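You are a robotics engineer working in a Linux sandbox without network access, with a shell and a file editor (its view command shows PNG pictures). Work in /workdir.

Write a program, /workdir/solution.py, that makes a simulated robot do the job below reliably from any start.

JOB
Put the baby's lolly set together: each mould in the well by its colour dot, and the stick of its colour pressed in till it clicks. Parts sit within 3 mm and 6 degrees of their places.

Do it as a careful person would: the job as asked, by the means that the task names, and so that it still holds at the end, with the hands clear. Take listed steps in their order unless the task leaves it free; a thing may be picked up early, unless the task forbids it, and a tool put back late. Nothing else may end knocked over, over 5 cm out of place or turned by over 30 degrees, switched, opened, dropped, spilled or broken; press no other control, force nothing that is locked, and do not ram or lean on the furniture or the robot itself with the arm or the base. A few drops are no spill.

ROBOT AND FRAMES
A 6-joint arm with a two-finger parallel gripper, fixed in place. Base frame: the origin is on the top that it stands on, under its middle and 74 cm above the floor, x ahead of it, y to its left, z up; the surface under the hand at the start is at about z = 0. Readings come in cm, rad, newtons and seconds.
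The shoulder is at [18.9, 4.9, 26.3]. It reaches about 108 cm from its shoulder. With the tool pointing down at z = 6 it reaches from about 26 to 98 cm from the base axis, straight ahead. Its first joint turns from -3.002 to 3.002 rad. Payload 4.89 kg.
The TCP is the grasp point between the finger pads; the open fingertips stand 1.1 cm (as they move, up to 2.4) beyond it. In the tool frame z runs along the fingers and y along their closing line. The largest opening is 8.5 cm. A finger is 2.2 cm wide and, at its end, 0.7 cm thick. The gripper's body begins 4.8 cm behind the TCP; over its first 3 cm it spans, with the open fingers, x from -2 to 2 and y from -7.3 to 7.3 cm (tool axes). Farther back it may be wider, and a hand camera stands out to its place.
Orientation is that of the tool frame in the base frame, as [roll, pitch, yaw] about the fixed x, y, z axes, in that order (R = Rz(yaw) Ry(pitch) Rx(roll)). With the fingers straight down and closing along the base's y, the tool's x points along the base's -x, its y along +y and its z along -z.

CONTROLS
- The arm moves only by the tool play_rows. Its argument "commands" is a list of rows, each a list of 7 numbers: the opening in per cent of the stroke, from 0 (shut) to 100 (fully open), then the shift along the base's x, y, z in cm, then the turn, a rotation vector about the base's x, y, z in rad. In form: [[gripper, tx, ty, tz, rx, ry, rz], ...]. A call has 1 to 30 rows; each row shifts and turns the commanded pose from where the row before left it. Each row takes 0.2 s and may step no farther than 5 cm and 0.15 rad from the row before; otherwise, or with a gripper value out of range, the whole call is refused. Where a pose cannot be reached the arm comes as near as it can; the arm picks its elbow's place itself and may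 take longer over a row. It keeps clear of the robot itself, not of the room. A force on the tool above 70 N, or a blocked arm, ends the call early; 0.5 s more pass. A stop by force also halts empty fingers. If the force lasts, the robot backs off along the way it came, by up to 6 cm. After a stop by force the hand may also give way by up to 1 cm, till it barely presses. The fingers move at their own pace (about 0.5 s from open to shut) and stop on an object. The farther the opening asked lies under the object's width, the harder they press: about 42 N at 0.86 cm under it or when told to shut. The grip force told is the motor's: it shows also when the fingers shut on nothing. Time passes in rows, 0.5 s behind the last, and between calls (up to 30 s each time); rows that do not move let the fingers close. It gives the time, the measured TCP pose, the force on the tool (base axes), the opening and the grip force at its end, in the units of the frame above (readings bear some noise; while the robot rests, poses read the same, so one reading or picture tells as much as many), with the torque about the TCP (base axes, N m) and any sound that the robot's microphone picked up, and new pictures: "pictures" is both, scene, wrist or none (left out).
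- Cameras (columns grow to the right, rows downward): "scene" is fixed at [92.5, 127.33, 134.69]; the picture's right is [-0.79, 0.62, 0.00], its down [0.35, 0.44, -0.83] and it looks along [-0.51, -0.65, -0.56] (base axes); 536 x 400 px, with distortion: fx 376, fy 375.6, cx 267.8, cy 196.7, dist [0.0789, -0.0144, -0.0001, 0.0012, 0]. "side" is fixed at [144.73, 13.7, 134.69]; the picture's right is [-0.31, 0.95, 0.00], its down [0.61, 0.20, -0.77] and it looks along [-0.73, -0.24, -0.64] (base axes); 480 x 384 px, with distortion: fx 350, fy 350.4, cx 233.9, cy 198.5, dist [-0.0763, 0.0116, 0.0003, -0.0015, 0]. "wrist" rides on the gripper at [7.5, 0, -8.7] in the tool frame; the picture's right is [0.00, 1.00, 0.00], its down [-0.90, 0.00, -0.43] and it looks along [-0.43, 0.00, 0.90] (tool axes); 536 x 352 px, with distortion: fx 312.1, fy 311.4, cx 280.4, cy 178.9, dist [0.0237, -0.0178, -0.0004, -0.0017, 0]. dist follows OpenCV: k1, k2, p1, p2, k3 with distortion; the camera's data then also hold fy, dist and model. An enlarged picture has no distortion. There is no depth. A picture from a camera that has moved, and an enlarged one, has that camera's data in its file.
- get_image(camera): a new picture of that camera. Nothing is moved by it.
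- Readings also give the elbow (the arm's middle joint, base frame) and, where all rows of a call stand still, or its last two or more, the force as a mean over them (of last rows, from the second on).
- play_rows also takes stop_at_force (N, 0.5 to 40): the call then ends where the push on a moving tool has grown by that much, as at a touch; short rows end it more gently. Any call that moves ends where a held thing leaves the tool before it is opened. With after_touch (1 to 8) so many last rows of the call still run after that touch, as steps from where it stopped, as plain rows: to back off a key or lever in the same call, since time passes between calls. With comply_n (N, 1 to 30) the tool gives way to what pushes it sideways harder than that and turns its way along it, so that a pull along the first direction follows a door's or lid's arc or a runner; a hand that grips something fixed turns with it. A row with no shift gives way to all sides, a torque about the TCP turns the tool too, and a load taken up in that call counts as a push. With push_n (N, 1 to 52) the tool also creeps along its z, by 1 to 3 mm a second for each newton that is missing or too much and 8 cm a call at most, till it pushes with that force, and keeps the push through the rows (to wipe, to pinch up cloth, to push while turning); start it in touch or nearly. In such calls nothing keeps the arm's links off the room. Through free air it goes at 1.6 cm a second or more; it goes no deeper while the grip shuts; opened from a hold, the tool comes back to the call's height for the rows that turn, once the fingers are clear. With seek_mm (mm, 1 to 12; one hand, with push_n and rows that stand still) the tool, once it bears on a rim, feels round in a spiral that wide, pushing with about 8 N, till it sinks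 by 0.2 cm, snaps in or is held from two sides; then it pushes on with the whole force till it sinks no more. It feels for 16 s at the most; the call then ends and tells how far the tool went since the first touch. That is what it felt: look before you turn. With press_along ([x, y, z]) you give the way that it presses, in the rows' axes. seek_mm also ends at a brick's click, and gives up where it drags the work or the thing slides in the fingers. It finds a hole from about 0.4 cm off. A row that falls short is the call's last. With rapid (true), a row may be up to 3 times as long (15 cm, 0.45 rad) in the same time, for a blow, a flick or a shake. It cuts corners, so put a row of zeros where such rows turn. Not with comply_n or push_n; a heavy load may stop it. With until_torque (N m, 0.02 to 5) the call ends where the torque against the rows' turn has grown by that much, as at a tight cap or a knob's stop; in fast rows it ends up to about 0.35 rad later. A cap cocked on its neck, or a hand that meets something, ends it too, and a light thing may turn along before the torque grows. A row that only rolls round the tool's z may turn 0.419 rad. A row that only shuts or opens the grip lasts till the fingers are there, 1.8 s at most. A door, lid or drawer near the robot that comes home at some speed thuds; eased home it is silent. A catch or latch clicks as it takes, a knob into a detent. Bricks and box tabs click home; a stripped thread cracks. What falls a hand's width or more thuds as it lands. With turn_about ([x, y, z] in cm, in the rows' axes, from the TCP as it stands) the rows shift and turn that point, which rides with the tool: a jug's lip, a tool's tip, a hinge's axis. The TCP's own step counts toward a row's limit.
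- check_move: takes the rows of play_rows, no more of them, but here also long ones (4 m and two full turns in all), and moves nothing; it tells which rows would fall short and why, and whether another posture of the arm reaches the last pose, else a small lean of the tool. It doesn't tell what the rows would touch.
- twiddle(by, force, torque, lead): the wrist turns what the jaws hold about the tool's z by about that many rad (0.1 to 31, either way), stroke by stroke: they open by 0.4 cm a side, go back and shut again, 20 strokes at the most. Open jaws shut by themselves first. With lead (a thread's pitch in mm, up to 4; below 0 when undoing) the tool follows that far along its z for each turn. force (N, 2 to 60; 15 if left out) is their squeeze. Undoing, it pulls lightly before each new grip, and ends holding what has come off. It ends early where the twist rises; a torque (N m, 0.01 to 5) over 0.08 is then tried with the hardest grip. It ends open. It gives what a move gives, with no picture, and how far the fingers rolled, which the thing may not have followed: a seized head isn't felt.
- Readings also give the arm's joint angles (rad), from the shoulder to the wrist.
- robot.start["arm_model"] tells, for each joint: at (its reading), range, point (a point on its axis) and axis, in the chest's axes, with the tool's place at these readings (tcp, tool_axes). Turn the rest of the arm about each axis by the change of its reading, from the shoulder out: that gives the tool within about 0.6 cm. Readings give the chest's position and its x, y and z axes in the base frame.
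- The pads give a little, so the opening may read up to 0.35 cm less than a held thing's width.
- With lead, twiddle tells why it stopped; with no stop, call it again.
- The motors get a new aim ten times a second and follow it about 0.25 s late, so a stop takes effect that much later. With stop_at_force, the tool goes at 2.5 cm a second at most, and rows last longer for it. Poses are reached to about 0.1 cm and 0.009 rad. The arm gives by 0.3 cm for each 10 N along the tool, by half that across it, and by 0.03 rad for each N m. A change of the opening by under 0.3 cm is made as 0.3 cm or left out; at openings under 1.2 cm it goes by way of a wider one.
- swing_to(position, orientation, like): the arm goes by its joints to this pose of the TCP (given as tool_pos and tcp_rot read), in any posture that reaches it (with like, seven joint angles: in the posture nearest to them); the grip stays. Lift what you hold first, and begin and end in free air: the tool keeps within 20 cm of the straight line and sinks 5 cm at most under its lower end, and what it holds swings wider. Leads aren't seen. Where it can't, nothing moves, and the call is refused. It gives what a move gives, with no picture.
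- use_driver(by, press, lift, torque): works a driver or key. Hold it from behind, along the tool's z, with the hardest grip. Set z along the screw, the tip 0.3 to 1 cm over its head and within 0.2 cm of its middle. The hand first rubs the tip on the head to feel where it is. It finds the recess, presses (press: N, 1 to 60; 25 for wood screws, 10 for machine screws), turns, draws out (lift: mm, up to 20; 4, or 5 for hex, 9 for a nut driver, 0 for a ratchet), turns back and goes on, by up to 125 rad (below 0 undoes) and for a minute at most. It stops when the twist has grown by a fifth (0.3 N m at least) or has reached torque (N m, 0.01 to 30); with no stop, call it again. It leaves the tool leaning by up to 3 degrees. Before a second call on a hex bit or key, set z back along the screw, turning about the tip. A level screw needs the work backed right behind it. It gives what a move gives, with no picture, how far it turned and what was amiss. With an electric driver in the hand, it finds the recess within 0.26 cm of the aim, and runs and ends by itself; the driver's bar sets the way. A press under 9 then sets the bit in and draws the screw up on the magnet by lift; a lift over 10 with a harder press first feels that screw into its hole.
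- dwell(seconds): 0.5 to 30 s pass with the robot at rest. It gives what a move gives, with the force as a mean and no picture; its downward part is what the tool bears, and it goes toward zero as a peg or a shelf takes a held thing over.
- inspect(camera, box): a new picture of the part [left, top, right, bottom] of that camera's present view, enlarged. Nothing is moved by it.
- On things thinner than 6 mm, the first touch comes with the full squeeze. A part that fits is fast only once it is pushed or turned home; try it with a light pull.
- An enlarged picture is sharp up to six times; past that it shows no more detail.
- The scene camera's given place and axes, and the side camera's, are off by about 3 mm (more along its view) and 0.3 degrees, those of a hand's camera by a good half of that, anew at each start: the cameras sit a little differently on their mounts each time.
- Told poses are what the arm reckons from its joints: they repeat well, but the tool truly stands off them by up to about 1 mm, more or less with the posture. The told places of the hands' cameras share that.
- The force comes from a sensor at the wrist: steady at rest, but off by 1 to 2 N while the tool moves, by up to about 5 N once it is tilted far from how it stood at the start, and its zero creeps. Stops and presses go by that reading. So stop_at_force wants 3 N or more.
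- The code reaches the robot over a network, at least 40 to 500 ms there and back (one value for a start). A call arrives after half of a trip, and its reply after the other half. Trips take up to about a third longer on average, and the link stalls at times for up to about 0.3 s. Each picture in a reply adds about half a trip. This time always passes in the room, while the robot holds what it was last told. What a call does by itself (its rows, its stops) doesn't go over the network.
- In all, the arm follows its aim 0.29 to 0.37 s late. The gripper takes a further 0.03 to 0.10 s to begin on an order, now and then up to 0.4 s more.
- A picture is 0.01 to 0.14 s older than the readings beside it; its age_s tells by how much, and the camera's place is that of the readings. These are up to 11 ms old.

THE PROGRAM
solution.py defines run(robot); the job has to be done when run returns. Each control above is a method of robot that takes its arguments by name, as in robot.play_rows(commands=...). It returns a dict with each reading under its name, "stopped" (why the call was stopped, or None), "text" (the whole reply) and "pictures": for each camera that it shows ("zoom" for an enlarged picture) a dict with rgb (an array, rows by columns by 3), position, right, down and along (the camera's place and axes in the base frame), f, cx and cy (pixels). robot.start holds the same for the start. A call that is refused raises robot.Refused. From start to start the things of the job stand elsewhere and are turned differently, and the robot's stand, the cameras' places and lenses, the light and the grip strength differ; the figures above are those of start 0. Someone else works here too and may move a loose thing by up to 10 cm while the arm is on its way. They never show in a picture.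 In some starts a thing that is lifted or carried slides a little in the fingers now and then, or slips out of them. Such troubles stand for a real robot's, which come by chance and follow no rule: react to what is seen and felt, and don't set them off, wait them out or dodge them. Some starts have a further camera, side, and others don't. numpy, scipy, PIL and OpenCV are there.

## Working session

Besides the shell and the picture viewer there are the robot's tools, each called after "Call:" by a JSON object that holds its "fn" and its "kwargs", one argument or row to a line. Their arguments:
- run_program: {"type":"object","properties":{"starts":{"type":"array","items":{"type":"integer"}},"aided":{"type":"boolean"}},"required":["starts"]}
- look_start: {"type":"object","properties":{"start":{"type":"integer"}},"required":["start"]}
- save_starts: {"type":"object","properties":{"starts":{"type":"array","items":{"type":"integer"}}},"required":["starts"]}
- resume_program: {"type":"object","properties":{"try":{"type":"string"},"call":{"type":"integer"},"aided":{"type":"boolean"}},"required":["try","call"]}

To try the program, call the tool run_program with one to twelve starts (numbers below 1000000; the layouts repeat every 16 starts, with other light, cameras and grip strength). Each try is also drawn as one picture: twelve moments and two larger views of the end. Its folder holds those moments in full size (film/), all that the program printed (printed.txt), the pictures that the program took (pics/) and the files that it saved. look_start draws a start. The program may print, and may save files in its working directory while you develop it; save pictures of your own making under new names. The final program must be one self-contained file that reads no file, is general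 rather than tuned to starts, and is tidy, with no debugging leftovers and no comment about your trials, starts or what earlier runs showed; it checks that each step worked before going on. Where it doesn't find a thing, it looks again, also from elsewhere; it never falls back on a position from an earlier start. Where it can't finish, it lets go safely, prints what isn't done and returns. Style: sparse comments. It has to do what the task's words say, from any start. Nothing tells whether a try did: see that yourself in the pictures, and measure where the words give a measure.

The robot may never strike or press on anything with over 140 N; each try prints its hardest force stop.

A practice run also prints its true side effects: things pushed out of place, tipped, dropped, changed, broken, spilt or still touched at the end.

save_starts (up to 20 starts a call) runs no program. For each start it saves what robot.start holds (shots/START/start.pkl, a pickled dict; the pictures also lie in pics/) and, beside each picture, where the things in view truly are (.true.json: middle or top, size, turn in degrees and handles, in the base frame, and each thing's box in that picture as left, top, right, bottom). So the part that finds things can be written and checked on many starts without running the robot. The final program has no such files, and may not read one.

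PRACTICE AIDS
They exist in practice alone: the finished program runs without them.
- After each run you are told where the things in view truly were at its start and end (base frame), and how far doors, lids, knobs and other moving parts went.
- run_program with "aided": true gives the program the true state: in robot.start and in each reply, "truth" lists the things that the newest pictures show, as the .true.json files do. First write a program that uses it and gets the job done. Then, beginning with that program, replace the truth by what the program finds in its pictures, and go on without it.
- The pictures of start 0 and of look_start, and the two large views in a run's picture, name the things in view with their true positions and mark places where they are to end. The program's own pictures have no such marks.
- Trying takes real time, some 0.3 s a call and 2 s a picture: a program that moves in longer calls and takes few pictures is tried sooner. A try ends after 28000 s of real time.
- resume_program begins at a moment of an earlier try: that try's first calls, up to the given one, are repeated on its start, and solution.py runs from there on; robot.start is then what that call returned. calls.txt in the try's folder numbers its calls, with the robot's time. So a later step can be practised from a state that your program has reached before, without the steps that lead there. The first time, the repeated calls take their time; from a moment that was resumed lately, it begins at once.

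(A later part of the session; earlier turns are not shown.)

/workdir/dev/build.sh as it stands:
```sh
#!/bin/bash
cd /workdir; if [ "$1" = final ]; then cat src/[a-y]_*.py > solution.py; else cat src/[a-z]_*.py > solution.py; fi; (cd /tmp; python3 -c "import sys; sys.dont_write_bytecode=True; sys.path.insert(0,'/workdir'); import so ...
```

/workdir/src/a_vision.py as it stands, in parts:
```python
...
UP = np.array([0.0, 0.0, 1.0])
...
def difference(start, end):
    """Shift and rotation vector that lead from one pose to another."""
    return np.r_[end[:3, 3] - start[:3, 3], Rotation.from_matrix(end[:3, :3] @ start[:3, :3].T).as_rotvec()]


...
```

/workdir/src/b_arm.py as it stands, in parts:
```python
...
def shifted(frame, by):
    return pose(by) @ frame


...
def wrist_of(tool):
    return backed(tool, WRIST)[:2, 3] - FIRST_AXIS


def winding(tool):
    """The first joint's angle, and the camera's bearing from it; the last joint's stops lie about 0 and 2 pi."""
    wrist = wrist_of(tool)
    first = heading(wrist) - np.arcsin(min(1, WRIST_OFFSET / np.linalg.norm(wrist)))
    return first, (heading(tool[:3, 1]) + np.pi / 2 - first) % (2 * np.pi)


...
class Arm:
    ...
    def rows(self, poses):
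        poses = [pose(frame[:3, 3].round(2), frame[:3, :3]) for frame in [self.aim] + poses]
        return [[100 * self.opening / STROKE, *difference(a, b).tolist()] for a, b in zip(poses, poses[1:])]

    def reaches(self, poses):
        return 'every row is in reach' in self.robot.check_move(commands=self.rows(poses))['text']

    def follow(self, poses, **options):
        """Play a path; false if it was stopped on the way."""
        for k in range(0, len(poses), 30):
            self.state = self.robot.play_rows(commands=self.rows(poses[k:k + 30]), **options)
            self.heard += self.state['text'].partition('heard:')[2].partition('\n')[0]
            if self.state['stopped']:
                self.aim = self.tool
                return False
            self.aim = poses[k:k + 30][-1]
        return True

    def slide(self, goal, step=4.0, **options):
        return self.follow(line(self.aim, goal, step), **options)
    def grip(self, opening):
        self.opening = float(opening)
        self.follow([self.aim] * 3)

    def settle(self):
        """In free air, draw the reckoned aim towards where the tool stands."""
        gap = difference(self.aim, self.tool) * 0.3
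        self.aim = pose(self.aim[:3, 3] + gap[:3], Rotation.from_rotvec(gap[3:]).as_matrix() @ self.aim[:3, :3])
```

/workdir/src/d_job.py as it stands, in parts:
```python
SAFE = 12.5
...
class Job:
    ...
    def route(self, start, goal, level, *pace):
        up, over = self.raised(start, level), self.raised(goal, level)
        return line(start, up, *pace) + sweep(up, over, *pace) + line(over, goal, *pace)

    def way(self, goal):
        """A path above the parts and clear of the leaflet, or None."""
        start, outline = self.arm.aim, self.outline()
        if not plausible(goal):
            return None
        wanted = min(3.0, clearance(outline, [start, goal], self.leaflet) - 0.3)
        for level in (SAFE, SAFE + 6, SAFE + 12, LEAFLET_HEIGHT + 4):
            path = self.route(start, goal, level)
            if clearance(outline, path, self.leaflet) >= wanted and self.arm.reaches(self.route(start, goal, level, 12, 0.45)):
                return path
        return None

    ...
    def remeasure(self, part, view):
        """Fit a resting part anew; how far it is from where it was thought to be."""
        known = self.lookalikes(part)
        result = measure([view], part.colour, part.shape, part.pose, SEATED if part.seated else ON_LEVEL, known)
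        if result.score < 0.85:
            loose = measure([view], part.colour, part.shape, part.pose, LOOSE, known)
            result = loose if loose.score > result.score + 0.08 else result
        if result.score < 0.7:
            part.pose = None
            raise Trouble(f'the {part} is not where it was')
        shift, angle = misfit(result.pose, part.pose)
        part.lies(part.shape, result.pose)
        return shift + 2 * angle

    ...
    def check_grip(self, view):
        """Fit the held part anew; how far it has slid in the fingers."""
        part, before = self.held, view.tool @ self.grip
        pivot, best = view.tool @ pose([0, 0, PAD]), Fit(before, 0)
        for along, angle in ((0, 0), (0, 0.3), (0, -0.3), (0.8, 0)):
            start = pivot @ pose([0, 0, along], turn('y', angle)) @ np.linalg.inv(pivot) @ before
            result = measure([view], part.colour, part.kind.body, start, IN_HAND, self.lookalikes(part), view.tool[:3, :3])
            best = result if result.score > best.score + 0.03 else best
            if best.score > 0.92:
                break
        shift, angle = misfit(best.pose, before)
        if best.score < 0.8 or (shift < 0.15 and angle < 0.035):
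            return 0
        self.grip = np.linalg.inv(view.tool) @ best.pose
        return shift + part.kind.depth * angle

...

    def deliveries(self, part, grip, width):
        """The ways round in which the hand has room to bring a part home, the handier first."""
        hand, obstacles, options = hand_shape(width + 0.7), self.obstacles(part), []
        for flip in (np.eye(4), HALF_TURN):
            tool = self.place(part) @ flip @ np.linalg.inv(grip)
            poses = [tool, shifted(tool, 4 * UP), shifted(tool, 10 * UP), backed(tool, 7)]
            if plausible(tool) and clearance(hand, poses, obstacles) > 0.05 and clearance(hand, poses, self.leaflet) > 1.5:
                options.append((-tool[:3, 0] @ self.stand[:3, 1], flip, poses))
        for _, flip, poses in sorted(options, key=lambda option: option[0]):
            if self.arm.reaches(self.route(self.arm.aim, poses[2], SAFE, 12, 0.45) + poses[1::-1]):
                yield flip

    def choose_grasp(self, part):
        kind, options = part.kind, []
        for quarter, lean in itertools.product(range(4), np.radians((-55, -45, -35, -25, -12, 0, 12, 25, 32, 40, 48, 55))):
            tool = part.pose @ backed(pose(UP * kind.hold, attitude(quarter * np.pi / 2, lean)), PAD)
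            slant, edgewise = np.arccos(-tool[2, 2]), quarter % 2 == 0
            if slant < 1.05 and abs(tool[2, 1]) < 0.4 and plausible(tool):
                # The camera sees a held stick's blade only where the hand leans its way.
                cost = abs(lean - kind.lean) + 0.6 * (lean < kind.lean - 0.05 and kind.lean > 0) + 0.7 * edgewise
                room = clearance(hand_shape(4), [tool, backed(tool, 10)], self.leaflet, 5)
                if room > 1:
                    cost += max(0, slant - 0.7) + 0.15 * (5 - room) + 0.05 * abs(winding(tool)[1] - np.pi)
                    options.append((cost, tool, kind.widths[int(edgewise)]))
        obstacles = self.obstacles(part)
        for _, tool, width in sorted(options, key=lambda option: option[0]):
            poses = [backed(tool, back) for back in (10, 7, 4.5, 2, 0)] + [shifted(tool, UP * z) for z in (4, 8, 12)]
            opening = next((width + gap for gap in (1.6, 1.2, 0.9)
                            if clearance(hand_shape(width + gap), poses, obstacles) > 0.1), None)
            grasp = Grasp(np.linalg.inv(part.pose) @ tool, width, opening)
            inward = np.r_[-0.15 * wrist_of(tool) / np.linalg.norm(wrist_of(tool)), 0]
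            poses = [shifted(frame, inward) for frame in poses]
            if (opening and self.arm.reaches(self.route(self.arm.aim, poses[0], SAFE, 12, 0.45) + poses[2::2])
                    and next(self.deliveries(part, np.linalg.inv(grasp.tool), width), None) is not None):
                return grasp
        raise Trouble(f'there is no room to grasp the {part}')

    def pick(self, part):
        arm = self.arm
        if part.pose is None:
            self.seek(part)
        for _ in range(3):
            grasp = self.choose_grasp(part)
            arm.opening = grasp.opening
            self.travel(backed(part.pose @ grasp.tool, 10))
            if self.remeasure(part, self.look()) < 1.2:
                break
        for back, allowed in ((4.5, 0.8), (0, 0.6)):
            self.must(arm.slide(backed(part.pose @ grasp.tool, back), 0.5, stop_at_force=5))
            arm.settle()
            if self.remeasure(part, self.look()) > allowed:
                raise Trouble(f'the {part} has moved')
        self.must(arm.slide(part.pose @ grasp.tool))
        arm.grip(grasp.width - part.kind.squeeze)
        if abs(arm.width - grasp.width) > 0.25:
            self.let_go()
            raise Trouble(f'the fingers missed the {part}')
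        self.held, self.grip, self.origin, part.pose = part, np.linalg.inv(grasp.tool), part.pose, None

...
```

```bash
cd /workdir; grep -c SLID runs/014_start*/trace.txt; f=$(grep -l "SLID green mould \[-0.15" runs/014_start*/trace.txt); echo $f; grep -B16 -A22 "SLID green mould \[-0.15" $f | cut -c1-220
```

```text
runs/014_start10/trace.txt:1
runs/014_start11/trace.txt:0
runs/014_start12/trace.txt:0
runs/014_start13/trace.txt:3
runs/014_start14/trace.txt:0
runs/014_start15/trace.txt:1
runs/014_start17/trace.txt:1
runs/014_start25/trace.txt:0
runs/014_start5/trace.txt:3
runs/014_start6/trace.txt:2
runs/014_start7/trace.txt:0
runs/014_start8/trace.txt:1
runs/014_start5/trace.txt
 203.9 #164 pick<fit_in 9 [85.25 -22.93 7.07] F [-0.4 0.2 0.3] M [-0.01 -0.06 0.00] w 4.32 0.0 j7 1.292 
 203.9 #165 LOOK v040 pick<fit_in drift [0.01 -0.05 0.00] bearing 81 slant 0
 203.9      fit remeasure<pick green mould score 1.00 [85.23 -22.83 3.58] yaw -8.9 tilt 0.1 | err [-0.07 -0.03 0.08] yaw 1.1 true tilt 0 moved [0.042 0.012]
 204.9 #166 pick<fit_in 1 [85.25 -22.76 7.07] F [-0.1 0.1 0.0] M [-0.02 0.00 0.01] w 4.32 0.0 j7 1.285 
 211.0 #167 pick<fit_in 3 [85.25 -22.76 7.07] F [-0.1 -0.1 -0.1] M [0.02 0.00 0.00] w 2.67 5.0 j7 1.285 
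 213.4 #168 deliver<fit_in 9 [85.24 -22.77 19.08] F [-0.5 -0.1 -1.0] M [0.03 -0.10 0.00] w 2.67 4.6 j7 1.285 
 216.6 #170 travel<see_stand 12 [46.04 -21.03 19.20] F [0.4 -0.4 0.5] M [0.08 0.05 0.03] w 2.65 4.4 j7 0.78 
 216.6 #171 LOOK v041 see_stand<deliver drift [-0.04 0.06 -0.03] bearing 88 slant 6
 216.6      stand True 5 [46.05 -22.07 3.60] -2.07 shift [-0.006 -0.021 0.000] mount [0.18 0.26 -0.26]
 218.2 #174 travel<deliver 3 [46.10 -22.86 19.10] F [-0.3 0.4 -0.2] M [-0.02 -0.02 0.02] w 2.65 4.2 j7 0.794 
 218.2 #175 LOOK v042 deliver<fit_in drift [0.05 0.01 0.00] bearing 88 slant 0
 218.2      stand True 5 [46.09 -22.09 3.60] -2.07 shift [0.038 -0.018 0.000] mount [0.18 0.26 -0.26]
 218.2      fit check_grip<deliver green mould score 0.92 [46.11 -23.01 15.90] yaw -2.5 tilt 1.7 | err [0.01 -0.01 0.10] yaw -0.5 true tilt 1 moved [0.302 0.032]
 218.2          prior [46.10 -22.85 15.60] yaw -2.2 tilt 0.1 | err [-0.00 0.15 -0.20] yaw -0.2 true tilt 1 slide [-0.063 0.015 -0.295 -0.002 -0.031 0.005]
 222.3 #176 seat<deliver 16 [46.06 -22.87 11.29] F [0.0 0.1 0.2] M [-0.01 0.01 0.03] w 2.65 4.6 j7 0.777 
 222.3 #177 LOOK v043 seat<deliver drift [0.01 -0.04 -0.02] bearing 88 slant 2
 222.3    SLID green mould [-0.15 0.01 3.30] -> [-0.11 -0.05 2.79] true tilt 1 thought 0
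 222.3      stand True 5 [46.10 -22.08 3.60] -2.07 shift [0.009 0.013 -0.000] mount [0.18 0.26 -0.26]
 222.3      fit check_grip<seat green mould score 1.00 [46.02 -23.02 8.47] yaw -3.4 tilt 0.4 | err [0.02 -0.12 -0.03] yaw -1.4 true tilt 1 moved [0.410 0.027]
 222.3          prior [46.06 -22.94 8.08] yaw -2.0 tilt 0.2 | err [0.06 -0.04 -0.42] yaw 0.0 true tilt 1 slide [-0.107 -0.052 -0.393 -0.005 0.011 0.025]
 223.7 #178 seat<deliver 3 [46.13 -22.62 10.54] F [-0.3 -0.7 0.5] M [0.12 -0.06 0.02] w 2.65 3.9 j7 0.771 
 227.8 #179 seat<deliver 18 [46.11 -22.73 6.64] F [-0.1 0.1 -0.2] M [0.02 -0.02 0.01] w 2.65 4.5 j7 0.77 stopped in row 18: the force on the tool changed by as much as was asked; the commanded pose now lies on the row's 
 229.3 #180 let_go<set_down 3 [46.11 -22.73 6.64] F [-0.2 -0.1 0.0] M [0.05 -0.02 0.01] w 3.4 0.1 j7 0.77 
 231.0 #181 set_down<seat 5 [46.13 -22.85 13.71] F [-0.1 0.0 -0.5] M [0.03 -0.01 0.00] w 3.4 0.0 j7 0.768 
 231.0 #182 LOOK v044 fit_in<work drift [-0.05 0.01 0.07] bearing 89 slant 1
 231.0      fit remeasure<inspect green mould score 1.00 [46.03 -22.86 3.91] yaw -1.9 tilt 0.0 | err [-0.07 -0.06 0.01] yaw -0.9 true tilt 0 moved [0.048 0.002]
 231.0 #183 check choose_grasp<pick 9 would fall short: row 5, 6, 7, 8, 9 (row 5: the arm would meet the robot's body; short by 5.4 cm and 0.175 rad; no clear posture reaches the last pose from here; it does with the too
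 235.4 #187 travel<pick 16 [22.34 -33.15 17.80] F [-0.8 0.6 0.4] M [-0.03 -0.13 0.00] w 2.81 0.0 j7 2.04 
 235.4 #188 LOOK v045 pick<fit_in drift [-0.02 0.02 0.03] bearing -5 slant 25
 235.4      fit remeasure<pick green stick score 1.00 [17.45 -32.96 5.03] yaw -99.0 tilt 0.0 | err [-0.05 -0.06 -0.07] yaw -1.0 true tilt 0 moved [0.354 0.067]
 238.4 #189 pick<fit_in 11 [19.84 -33.35 12.93] F [-0.9 0.1 1.0] M [0.01 -0.20 -0.02] w 2.81 0.0 j7 2.04 
 238.4 #190 LOOK v046 pick<fit_in drift [0.02 -0.01 -0.01] bearing -9 slant 25
 238.4      fit remeasure<pick green stick score 1.00 [17.50 -32.97 5.09] yaw -98.2 tilt 0.0 | err [-0.00 -0.07 -0.01] yaw -0.2 true tilt 0 moved [0.083 0.014]
 241.0 #191 pick<fit_in 9 [17.97 -32.99 9.00] F [-0.9 0.4 0.7] M [-0.04 -0.17 -0.02] w 2.81 0.1 j7 1.991 
 241.0 #192 LOOK v047 pick<fit_in drift [-0.01 0.03 0.04] bearing -8 slant 25
 241.0      fit remeasure<pick green stick score 0.95 [17.48 -32.93 5.10] yaw -97.6 tilt 0.0 | err [-0.02 -0.03 -0.00] yaw 0.4 true tilt 0 moved [0.036 0.010]
 242.0 #193 pick<fit_in 1 [18.00 -32.98 8.90] F [-1.0 0.5 1.0] M [-0.06 -0.22 -0.01] w 2.81 0.0 j7 1.974 
 243.5 #194 pick<fit_in 3 [18.00 -32.98 8.90] F [-0.7 0.7 1.1] M [-0.05 -0.17 0.01] w 1.19 19.7 j7 1.974 
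 245.8 #195 deliver<fit_in 8 [17.92 -32.98 20.48] F [-1.3 0.6 -0.3] M [-0.06 -0.17 -0.02] w 1.19 19.0 j7 1.972 
```

```bash
cd /workdir; for d in runs/014_start*; do echo -n "$d: "; grep "pick<fit_in 3 " $d/trace.txt | sed -E 's/.* w ([0-9.]+) ([0-9.]+) j7.*/\1:\2/' | tr '\n' ' '; echo; done; grep -n "^16[5-8]\b" runs/014_start5/calls.txt | cut -c1-300; head -5 runs/014_start5/calls.txt | cut -c1-200
```

```text
runs/014_start10: 2.67:17.1 1.2:22.6 2.65:17.6 1.2:23.1 2.65:17.5 1.2:22.6 2.65:17.4 1.2:23.0 2.65:17.6 1.2:23.0 
runs/014_start11: 2.63:17.4 1.18:33.0 2.63:18.2 1.18:32.1 2.63:17.7 1.18:33.1 2.63:18.3 1.18:32.3 2.63:17.5 1.18:32.6 
runs/014_start12: 2.64:18.5 1.2:29.5 2.64:18.9 1.2:29.3 2.64:19.1 1.2:29.0 2.64:19.1 1.2:29.4 2.64:19.4 
runs/014_start13: 2.64:17.8 1.2:21.0 2.64:18.1 1.2:20.2 2.64:17.0 1.2:20.2 2.64:18.3 1.2:20.2 2.64:17.9 1.2:20.2 
runs/014_start14: 2.68:4.6 2.6:21.9 2.64:4.4 1.2:19.0 2.64:4.5 1.2:19.1 2.64:4.7 1.2:19.1 2.64:4.6 1.2:19.0 
runs/014_start15: 2.65:18.2 1.2:20.9 2.69:18.4 1.2:19.8 2.65:18.6 1.2:20.6 2.65:18.2 1.2:21.1 2.65:18.2 1.2:21.1 
runs/014_start17: 2.62:20.1 1.22:30.3 2.62:20.1 1.22:31.1 2.62:20.4 1.22:30.7 2.62:16.8 2.59:33.8 2.62:20.7 1.22:30.9 
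runs/014_start25: 2.65:17.8 1.19:22.2 2.65:17.6 1.19:23.7 2.65:17.6 1.19:23.0 2.65:17.8 2.58:25.4 2.69:18.8 1.19:22.5 
runs/014_start5: 2.65:5.1 1.19:18.8 2.67:3.7 1.19:18.7 2.67:5.0 1.19:19.7 2.65:4.9 1.19:18.9 2.65:4.9 1.19:18.9 
runs/014_start6: 2.65:17.9 1.21:19.9 2.65:16.0 1.21:20.1 2.65:17.5 1.21:20.1 2.65:16.2 1.21:20.6 2.65:18.3 1.21:20.1 
runs/014_start7: 2.64:20.4 2.6:33.7 2.68:20.3 1.21:30.7 2.64:20.4 1.21:31.4 2.64:19.9 1.21:30.6 2.64:20.0 1.21:31.5 
runs/014_start8: 2.63:3.8 2.59:21.0 2.63:4.5 1.18:18.2 2.63:4.6 1.18:17.5 2.63:4.2 1.18:18.3 2.63:4.3 1.18:18.2 
165:165 203.9 s get_image
166:166 204.9 s play_rows
167:167 211.0 s play_rows
168:168 213.4 s play_rows
1 1.1 s play_rows
2 1.2 s check_move
3 7.4 s play_rows
4 7.5 s get_image
5 7.7 s check_move
```

```bash
cd /workdir; n=$(grep -n "blue stick" runs/014_start25/trace.txt | grep check_grip | head -1 | cut -d: -f1); awk -v n=$n 'NR>=n-3 && NR<=n+42' runs/014_start25/trace.txt | cut -c1-330
```

```text
 333.9 #278 travel<deliver 15 [40.85 1.36 20.45] F [0.3 1.4 -0.5] M [-0.17 -0.01 -0.03] w 2.58 25.3 j7 -1.477 
 333.9 #279 LOOK v066 deliver<fit_in drift [0.01 -0.02 0.01] bearing 225 slant 25
 333.9      stand True 3 [44.67 6.42 3.60] 45.05 shift [-0.044 0.018 -0.000] mount [0.09 -0.05 -0.00]
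 333.9      fit check_grip<deliver blue stick score 0.91 [41.05 1.61 16.67] yaw -134.9 tilt 4.9 | err [-0.05 0.01 -0.03] yaw -0.9 true tilt 0 moved [0.139 0.082]
 333.9          prior [41.19 1.69 16.61] yaw -135.0 tilt 0.3 | err [0.09 0.09 -0.09] yaw -1.0 true tilt 0 slide [0.076 0.048 -0.106 0.002 0.082 -0.004]
 333.9      fit check_grip<deliver blue stick score 0.94 [41.04 1.60 16.67] yaw -134.9 tilt 5.1 | err [-0.06 0.00 -0.03] yaw -0.9 true tilt 0 moved [0.560 0.214]
 333.9          prior [40.61 1.10 16.73] yaw -135.0 tilt 17.4 | err [-0.49 -0.50 0.03] yaw -1.0 true tilt 0 slide [-0.489 0.052 0.269 0.002 -0.214 -0.003]
 336.7 #280 deliver<fit_in 10 [40.70 1.22 15.77] F [-0.2 1.0 -0.8] M [-0.11 -0.08 -0.04] w 2.58 25.4 j7 -1.566 
 339.0 #281 deliver<fit_in 8 [40.67 1.24 13.01] F [-0.6 0.9 -0.3] M [-0.11 -0.10 -0.05] w 2.58 25.1 j7 -1.567 
 340.5 #282 press<deliver 4 [40.71 1.22 12.62] F [-0.5 1.2 0.1] M [-0.17 -0.08 -0.06] w 2.58 25.0 j7 -1.567 
 341.9 #283 press<deliver 4 [40.71 1.21 12.10] F [-0.3 1.0 -0.4] M [-0.13 -0.06 -0.04] w 2.58 24.8 j7 -1.567 
 343.4 #284 press<deliver 4 [40.75 1.28 11.68] F [-0.4 1.1 -0.3] M [-0.16 -0.09 -0.06] w 2.58 25.1 j7 -1.564 
 344.9 #285 press<deliver 4 [40.71 1.20 11.24] F [-0.9 0.8 -1.0] M [-0.06 -0.17 -0.07] w 2.58 25.3 j7 -1.567 
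 346.3 #286 press<deliver 4 [40.70 1.21 10.80] F [-0.6 1.1 -0.8] M [-0.12 -0.13 -0.06] w 2.58 24.9 j7 -1.567 
 347.4 #287 press<deliver 2 [40.71 1.21 10.80] F [-0.5 1.1 -0.9] M [-0.10 -0.12 -0.06] w 2.58 25.6 j7 -1.567 
 348.4 #288 press<deliver 2 [40.71 1.21 10.80] F [-0.6 1.2 -0.8] M [-0.13 -0.13 -0.07] w 2.58 24.8 j7 -1.567 
 349.5 #289 press<deliver 2 [40.71 1.21 10.80] F [-0.8 0.8 -0.8] M [-0.08 -0.16 -0.06] w 2.58 24.4 j7 -1.567 
 350.6 #290 press<deliver 2 [40.71 1.21 10.80] F [-0.6 0.8 -0.8] M [-0.08 -0.13 -0.04] w 2.58 24.4 j7 -1.567 
 351.6 #291 press<deliver 2 [40.71 1.21 10.80] F [-0.7 1.0 -0.8] M [-0.11 -0.15 -0.07] w 2.58 24.8 j7 -1.567 
 352.7 #292 press<deliver 2 [40.71 1.21 10.80] F [-0.6 0.9 -0.8] M [-0.09 -0.14 -0.05] w 2.58 25.6 j7 -1.567 
 353.8 #293 press<deliver 2 [40.71 1.21 10.80] F [-0.9 1.0 -0.9] M [-0.10 -0.18 -0.09] w 2.58 24.6 j7 -1.567 
 354.8 #294 press<deliver 2 [40.71 1.21 10.80] F [-0.5 0.8 -0.9] M [-0.08 -0.13 -0.04] w 2.58 25.0 j7 -1.567 
 355.9 #295 press<deliver 2 [40.71 1.21 10.80] F [-0.4 0.7 -0.8] M [-0.07 -0.11 -0.04] w 2.58 24.8 j7 -1.567 
 357.0 #296 press<deliver 2 [40.71 1.21 10.80] F [-0.6 0.8 -1.0] M [-0.07 -0.14 -0.04] w 2.58 25.0 j7 -1.567 
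 358.0 #297 press<deliver 2 [40.71 1.21 10.80] F [-0.7 1.1 -0.7] M [-0.11 -0.14 -0.07] w 2.58 24.8 j7 -1.567 
 359.1 #298 press<deliver 2 [40.71 1.21 10.80] F [-0.5 1.0 -0.8] M [-0.09 -0.13 -0.05] w 2.58 25.0 j7 -1.567 
 360.2 #299 press<deliver 2 [40.71 1.21 10.80] F [-0.7 1.0 -0.9] M [-0.09 -0.16 -0.06] w 2.58 25.2 j7 -1.567 
 361.2 #300 press<deliver 2 [40.71 1.21 10.80] F [-0.5 1.0 -0.7] M [-0.11 -0.13 -0.06] w 2.58 25.2 j7 -1.567 
 362.3 #301 press<deliver 2 [40.71 1.21 10.80] F [-0.6 1.1 -0.9] M [-0.12 -0.13 -0.06] w 2.58 24.9 j7 -1.567 
 363.4 #302 press<deliver 2 [40.71 1.21 10.80] F [-0.6 1.1 -0.8] M [-0.12 -0.14 -0.07] w 2.58 25.0 j7 -1.567 
 364.2 #303 press<deliver 1 [40.68 1.32 14.02] F [-0.5 1.7 -0.4] M [-0.20 -0.10 -0.09] w 2.58 24.9 j7 -1.564 
 365.7 #304 let_go<set_down 3 [40.68 1.31 14.02] F [-0.2 1.9 -0.5] M [-0.22 -0.08 -0.08] w 3.26 0.1 j7 -1.566 heard: snap
 367.4 #305 set_down<press 5 [38.23 -1.17 20.09] F [-0.5 2.1 -1.0] M [-0.23 -0.13 -0.11] w 3.26 0.0 j7 -1.74 
 367.4 #306 LOOK v067 fit_in<work drift [-0.04 0.06 3.22] bearing 225 slant 30
 367.4      fit remeasure<inspect blue stick score 0.82 [41.22 1.72 6.51] yaw 45.8 tilt 0.1 | err [0.12 0.02 -0.09] yaw -3.2 true tilt 3 moved [0.088 0.012]
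 367.4      fit remeasure<inspect blue stick score 0.96 [40.97 1.55 6.82] yaw 48.3 tilt 1.8 | err [-0.13 -0.15 0.22] yaw -0.7 true tilt 3 moved [0.416 0.064]
 367.4 !!!! blue stick: the blue stick is not in its place
 368.4 #307 withdraw<fit_in 1 [38.24 -1.17 20.08] F [-0.3 1.9 -0.9] M [-0.20 -0.12 -0.09] w 3.26 0.1 j7 -1.738 
 369.4 #308 withdraw<fit_in 1 [38.24 -1.17 20.08] F [-0.6 2.0 -1.0] M [-0.22 -0.13 -0.11] w 3.26 0.0 j7 -1.738 
 373.9 #314 travel<pick 16 [68.24 23.98 19.50] F [-0.2 0.1 0.7] M [-0.04 -0.08 0.00] w 4.28 0.0 j7 0.845 
 373.9 #315 LOOK v068 pick<fit_in drift [-0.00 0.04 2.19] bearing 137 slant 12
 373.9      fit remeasure<pick purple mould score 1.00 [66.63 25.52 3.24] yaw 44.8 tilt 0.1 | err [0.13 0.02 -0.26] yaw -0.2 true tilt 0 moved [0.136 0.039]
 377.3 #316 pick<fit_in 13 [67.42 24.62 13.33] F [-0.7 0.7 0.5] M [-0.12 -0.12 0.02] w 4.28 0.1 j7 0.888 
 377.3 #317 LOOK v069 pick<fit_in drift [-0.02 -0.04 1.55] bearing 135 slant 12
 377.3      fit remeasure<pick purple mould score 0.96 [66.63 25.50 3.47] yaw 45.2 tilt 0.1 | err [0.13 -0.00 -0.03] yaw 0.2 true tilt 0 moved [0.222 0.006]
 380.1 #318 pick<fit_in 10 [66.77 25.30 8.56] F [0.0 0.8 0.2] M [-0.12 -0.03 0.03] w 4.28 0.0 j7 0.901 
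```

```bash
cd /workdir; grep -B8 -A3 '!!!!' runs/014_start12/trace.txt | cut -c1-330 | head -30
```

```text
 422.1 #299 let_go<set_down 3 [38.20 -25.66 7.38] F [-0.7 0.4 0.7] M [-0.06 -0.12 0.01] w 3.36 0.0 j7 0.469 
 424.0 #300 set_down<seat 5 [38.20 -25.62 14.39] F [-0.7 0.3 0.2] M [-0.05 -0.12 -0.01] w 3.36 0.1 j7 0.469 
 424.0 #301 LOOK v070 fit_in<work drift [0.00 0.02 0.01] bearing 96 slant 0
 424.0      fit remeasure<inspect purple mould score 1.00 [38.17 -25.67 3.90] yaw 4.7 tilt 0.0 | err [-0.03 0.03 -0.00] yaw -1.3 true tilt 0 moved [0.051 0.015]
 424.0 #304 check way<travel 6 would fall short: row 5, 6 (row 5: the arm would meet the robot's body; short by 0.5 cm and 0.017 rad; no clear posture reaches the last pose from here; it does with the tool turned by [-0.14, 0.209, 
 424.0 #305 check way<travel 6 would fall short: row 5, 6 (row 5: the arm would meet the robot's body; short by 0.7 cm and 0.017 rad; no clear posture reaches the last pose from here; it does with the tool turned by [-0.14, 0.209, 
 424.0 #306 check way<travel 7 would fall short: row 6, 7 (row 6: the arm would meet the robot's body; short by 1.0 cm and 0.035 rad; no clear posture reaches the last pose from here; it does with the tool turned by [-0.14, 0.209, 
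 424.0 #307 check way<travel 8 would fall short: row 6, 7, 8 (row 6: the arm would meet the robot's body; short by 1.2 cm and 0.035 rad; no clear posture reaches the last pose from here; it does with the tool turned by [-0.14, 0.20
 424.0 !!!! purple stick: no way to there
 427.3 #308 withdraw<fit_in 1 [38.20 -25.62 14.37] F [-0.4 0.3 0.4] M [-0.05 -0.08 0.00] w 2.75 0.1 j7 0.469 
 428.4 #309 withdraw<fit_in 1 [38.21 -25.62 14.88] F [-0.6 0.1 0.2] M [0.00 -0.09 -0.01] w 2.75 0.1 j7 0.469 
 428.4 #312 check way<travel 6 would fall short: row 5, 6 (row 5: the arm would meet the robot's body; short by 0.5 cm and 0.017 rad; no clear posture reaches the last pose from here; it does with the tool turned by [-0.14, 0.209, 
 428.4 #313 check way<travel 6 would fall short: row 5, 6 (row 5: the arm would meet the robot's body; short by 0.7 cm and 0.017 rad; no clear posture reaches the last pose from here; it does with the tool turned by [-0.14, 0.209, 
 428.4 #314 check way<travel 6 would fall short: row 5, 6 (row 5: the arm would meet the robot's body; short by 1.0 cm and 0.035 rad; no clear posture reaches the last pose from here; it does with the tool turned by [-0.14, 0.209, 
 428.4 #315 check way<travel 8 would fall short: row 6, 7, 8 (row 6: the arm would meet the robot's body; short by 1.2 cm and 0.035 rad; no clear posture reaches the last pose from here; it does with the tool turned by [-0.14, 0.20
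 428.4 !!!! purple stick: no way to there
 430.9 #316 withdraw<fit_in 1 [38.21 -25.62 14.87] F [-0.6 0.1 0.2] M [0.00 -0.10 0.00] w 2.75 0.0 j7 0.469 
 432.0 #317 withdraw<fit_in 1 [38.21 -25.62 14.87] F [-0.3 0.0 0.6] M [0.01 -0.04 0.00] w 2.75 0.2 j7 0.469 
 432.0 #320 check way<travel 6 would fall short: row 5, 6 (row 5: the arm would meet the robot's body; short by 0.5 cm and 0.017 rad; no clear posture reaches the last pose from here; it does with the tool turned by [-0.14, 0.209, 
 432.0 #321 check way<travel 6 would fall short: row 5, 6 (row 5: the arm would meet the robot's body; short by 0.7 cm and 0.017 rad; no clear posture reaches the last pose from here; it does with the tool turned by [-0.14, 0.209, 
 432.0 #322 check way<travel 6 would fall short: row 5, 6 (row 5: the arm would meet the robot's body; short by 1.0 cm and 0.035 rad; no clear posture reaches the last pose from here; it does with the tool turned by [-0.14, 0.209, 
 432.0 #323 check way<travel 8 would fall short: row 6, 7, 8 (row 6: the arm would meet the robot's body; short by 1.2 cm and 0.035 rad; no clear posture reaches the last pose from here; it does with the tool turned by [-0.14, 0.20
 432.0 !!!! purple stick: no way to there
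 434.6 #324 withdraw<fit_in 1 [38.21 -25.62 14.87] F [-0.5 0.0 0.3] M [0.01 -0.09 0.00] w 2.75 0.0 j7 0.469 
 435.7 #325 withdraw<fit_in 1 [38.21 -25.62 14.87] F [-0.5 0.3 0.2] M [-0.02 -0.09 0.00] w 2.75 0.1 j7 0.469 
 435.7 #328 check way<travel 6 would fall short: row 5, 6 (row 5: the arm would meet the robot's body; short by 0.5 cm and 0.017 rad; no clear posture reaches the last pose from here; it does with the tool turned by [-0.14, 0.209, 
 435.7 #329 check way<travel 6 would fall short: row 5, 6 (row 5: the arm would meet the robot's body; short by 0.7 cm and 0.017 rad; no clear posture reaches the last pose from here; it does with the tool turned by [-0.14, 0.209, 
 435.7 #330 check way<travel 6 would fall short: row 5, 6 (row 5: the arm would meet the robot's body; short by 1.0 cm and 0.035 rad; no clear posture reaches the last pose from here; it does with the tool turned by [-0.14, 0.209, 
 435.7 #331 check way<travel 8 would fall short: row 6, 7, 8 (row 6: the arm would meet the robot's body; short by 1.2 cm and 0.035 rad; no clear posture reaches the last pose from here; it does with the tool turned by [-0.14, 0.20
 435.7 !!!! purple stick: no way to there
```

```bash
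cd /workdir; cp -r src old/src_014; python3 - <<'E'
import re
def sub(f,a,b):
    s=open(f).read(); assert s.count(a)==1,(f,a,s.count(a)); open(f,'w').write(s.replace(a,b))
B='src/b_arm.py'; D='src/d_job.py'
sub(B,'''        """Play a path; false if it was stopped on the way."""
        for k in range(0, len(poses), 30):
            self.state = self.robot.play_rows(commands=self.rows(poses[k:k + 30]), **options)
            self.heard += self.state['text'].partition('heard:')[2].partition('\\n')[0]
            if self.state['stopped']:
                self.aim = self.tool
                return False
            self.aim = poses[k:k + 30][-1]
        return True
''','''        """Play a path; false if the arm was stopped or fell short on the way."""
        for k in range(0, len(poses), 30):
            self.state = self.robot.play_rows(commands=self.rows(poses[k:k + 30]), **options)
            self.heard += self.state['text'].partition('heard:')[2].partition('\\n')[0]
            self.aim = poses[k:k + 30][-1]
            lag = np.linalg.norm(difference(self.aim, self.tool)[:3])
            if self.state['stopped'] or lag > 0.45 + 0.04 * np.linalg.norm(self.force):
                self.aim = self.tool
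                return False
        return True
''')
sub(B,'''        return 'every row is in reach' in self.robot.check_move(commands=self.rows(poses))['text']
''','''        try:
            return 'every row is in reach' in self.robot.check_move(commands=self.rows(poses))['text']
        except self.robot.Refused:
            return False
''')
sub(B,'''    def settle(self):''','''    def clasp(self, width, squeeze):
        """Shut on a thing of this width, and tighten while the hold is weak."""
        self.grip(width - squeeze)
        while self.state['grasp_force'] < 12 and self.width > width - 0.25 and self.opening > width - 0.8:
            self.grip(self.opening - 0.31)

    def settle(self):''')
sub(D,'''        arm.grip(grasp.width - part.kind.squeeze)
''','''        arm.clasp(grasp.width, part.kind.squeeze)
''')
sub(D,'''            best = result if result.score > best.score + 0.03 else best
            if best.score > 0.92:
                break
''','''            best = result if result.score > best.score + 0.12 else best
            if best.score > 0.88:
                break
''')
sub(D,'''            inward = np.r_[-0.15 * wrist_of(tool) / np.linalg.norm(wrist_of(tool)), 0]
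            poses = [shifted(frame, inward) for frame in poses]
            if (opening and self.arm.reaches(self.route(self.arm.aim, poses[0], SAFE, 12, 0.45) + poses[2::2])
                    and next(self.deliveries(part, np.linalg.inv(grasp.tool), width), None) is not None):
                return grasp
''','''            if (opening and self.attains([drawn_in(frame, 0.15) for frame in poses[::2]])
                    and next(self.deliveries(part, np.linalg.inv(grasp.tool), width, 0.8), None) is not None):
                self.arm.opening = opening
                if self.way(poses[0]):
                    return grasp
''')
sub(D,'''            arm.opening = grasp.opening
''','')
sub(D,'''    def deliveries(self, part, grip, width):''','''    def deliveries(self, part, grip, width, spare=0.0):''')
sub(D,'''            if self.arm.reaches(self.route(self.arm.aim, poses[2], SAFE, 12, 0.45) + poses[1::-1]):
''','''            if self.attains([drawn_in(frame, spare) for frame in poses[2::-1] + [shifted(poses[0], -0.7 * UP)]]):
''')
sub(D,'''    def way(self, goal):''','''    def attains(self, poses):
        return self.arm.reaches(self.route(self.arm.aim, poses[0], SAFE, 12, 0.45) + poses[1:])

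    def way(self, goal):''')
sub(B,'''def winding(tool):''','''def drawn_in(tool, by):
    return shifted(tool, np.r_[-by * wrist_of(tool) / np.linalg.norm(wrist_of(tool)), 0])


def winding(tool):''')
sub(D,'''        if result.score < 0.85:
            loose''','''        if result.score < (0.7 if part.seated else 0.85):
            loose''')
E
dev/build.sh
```

```text
1217 solution.py
```

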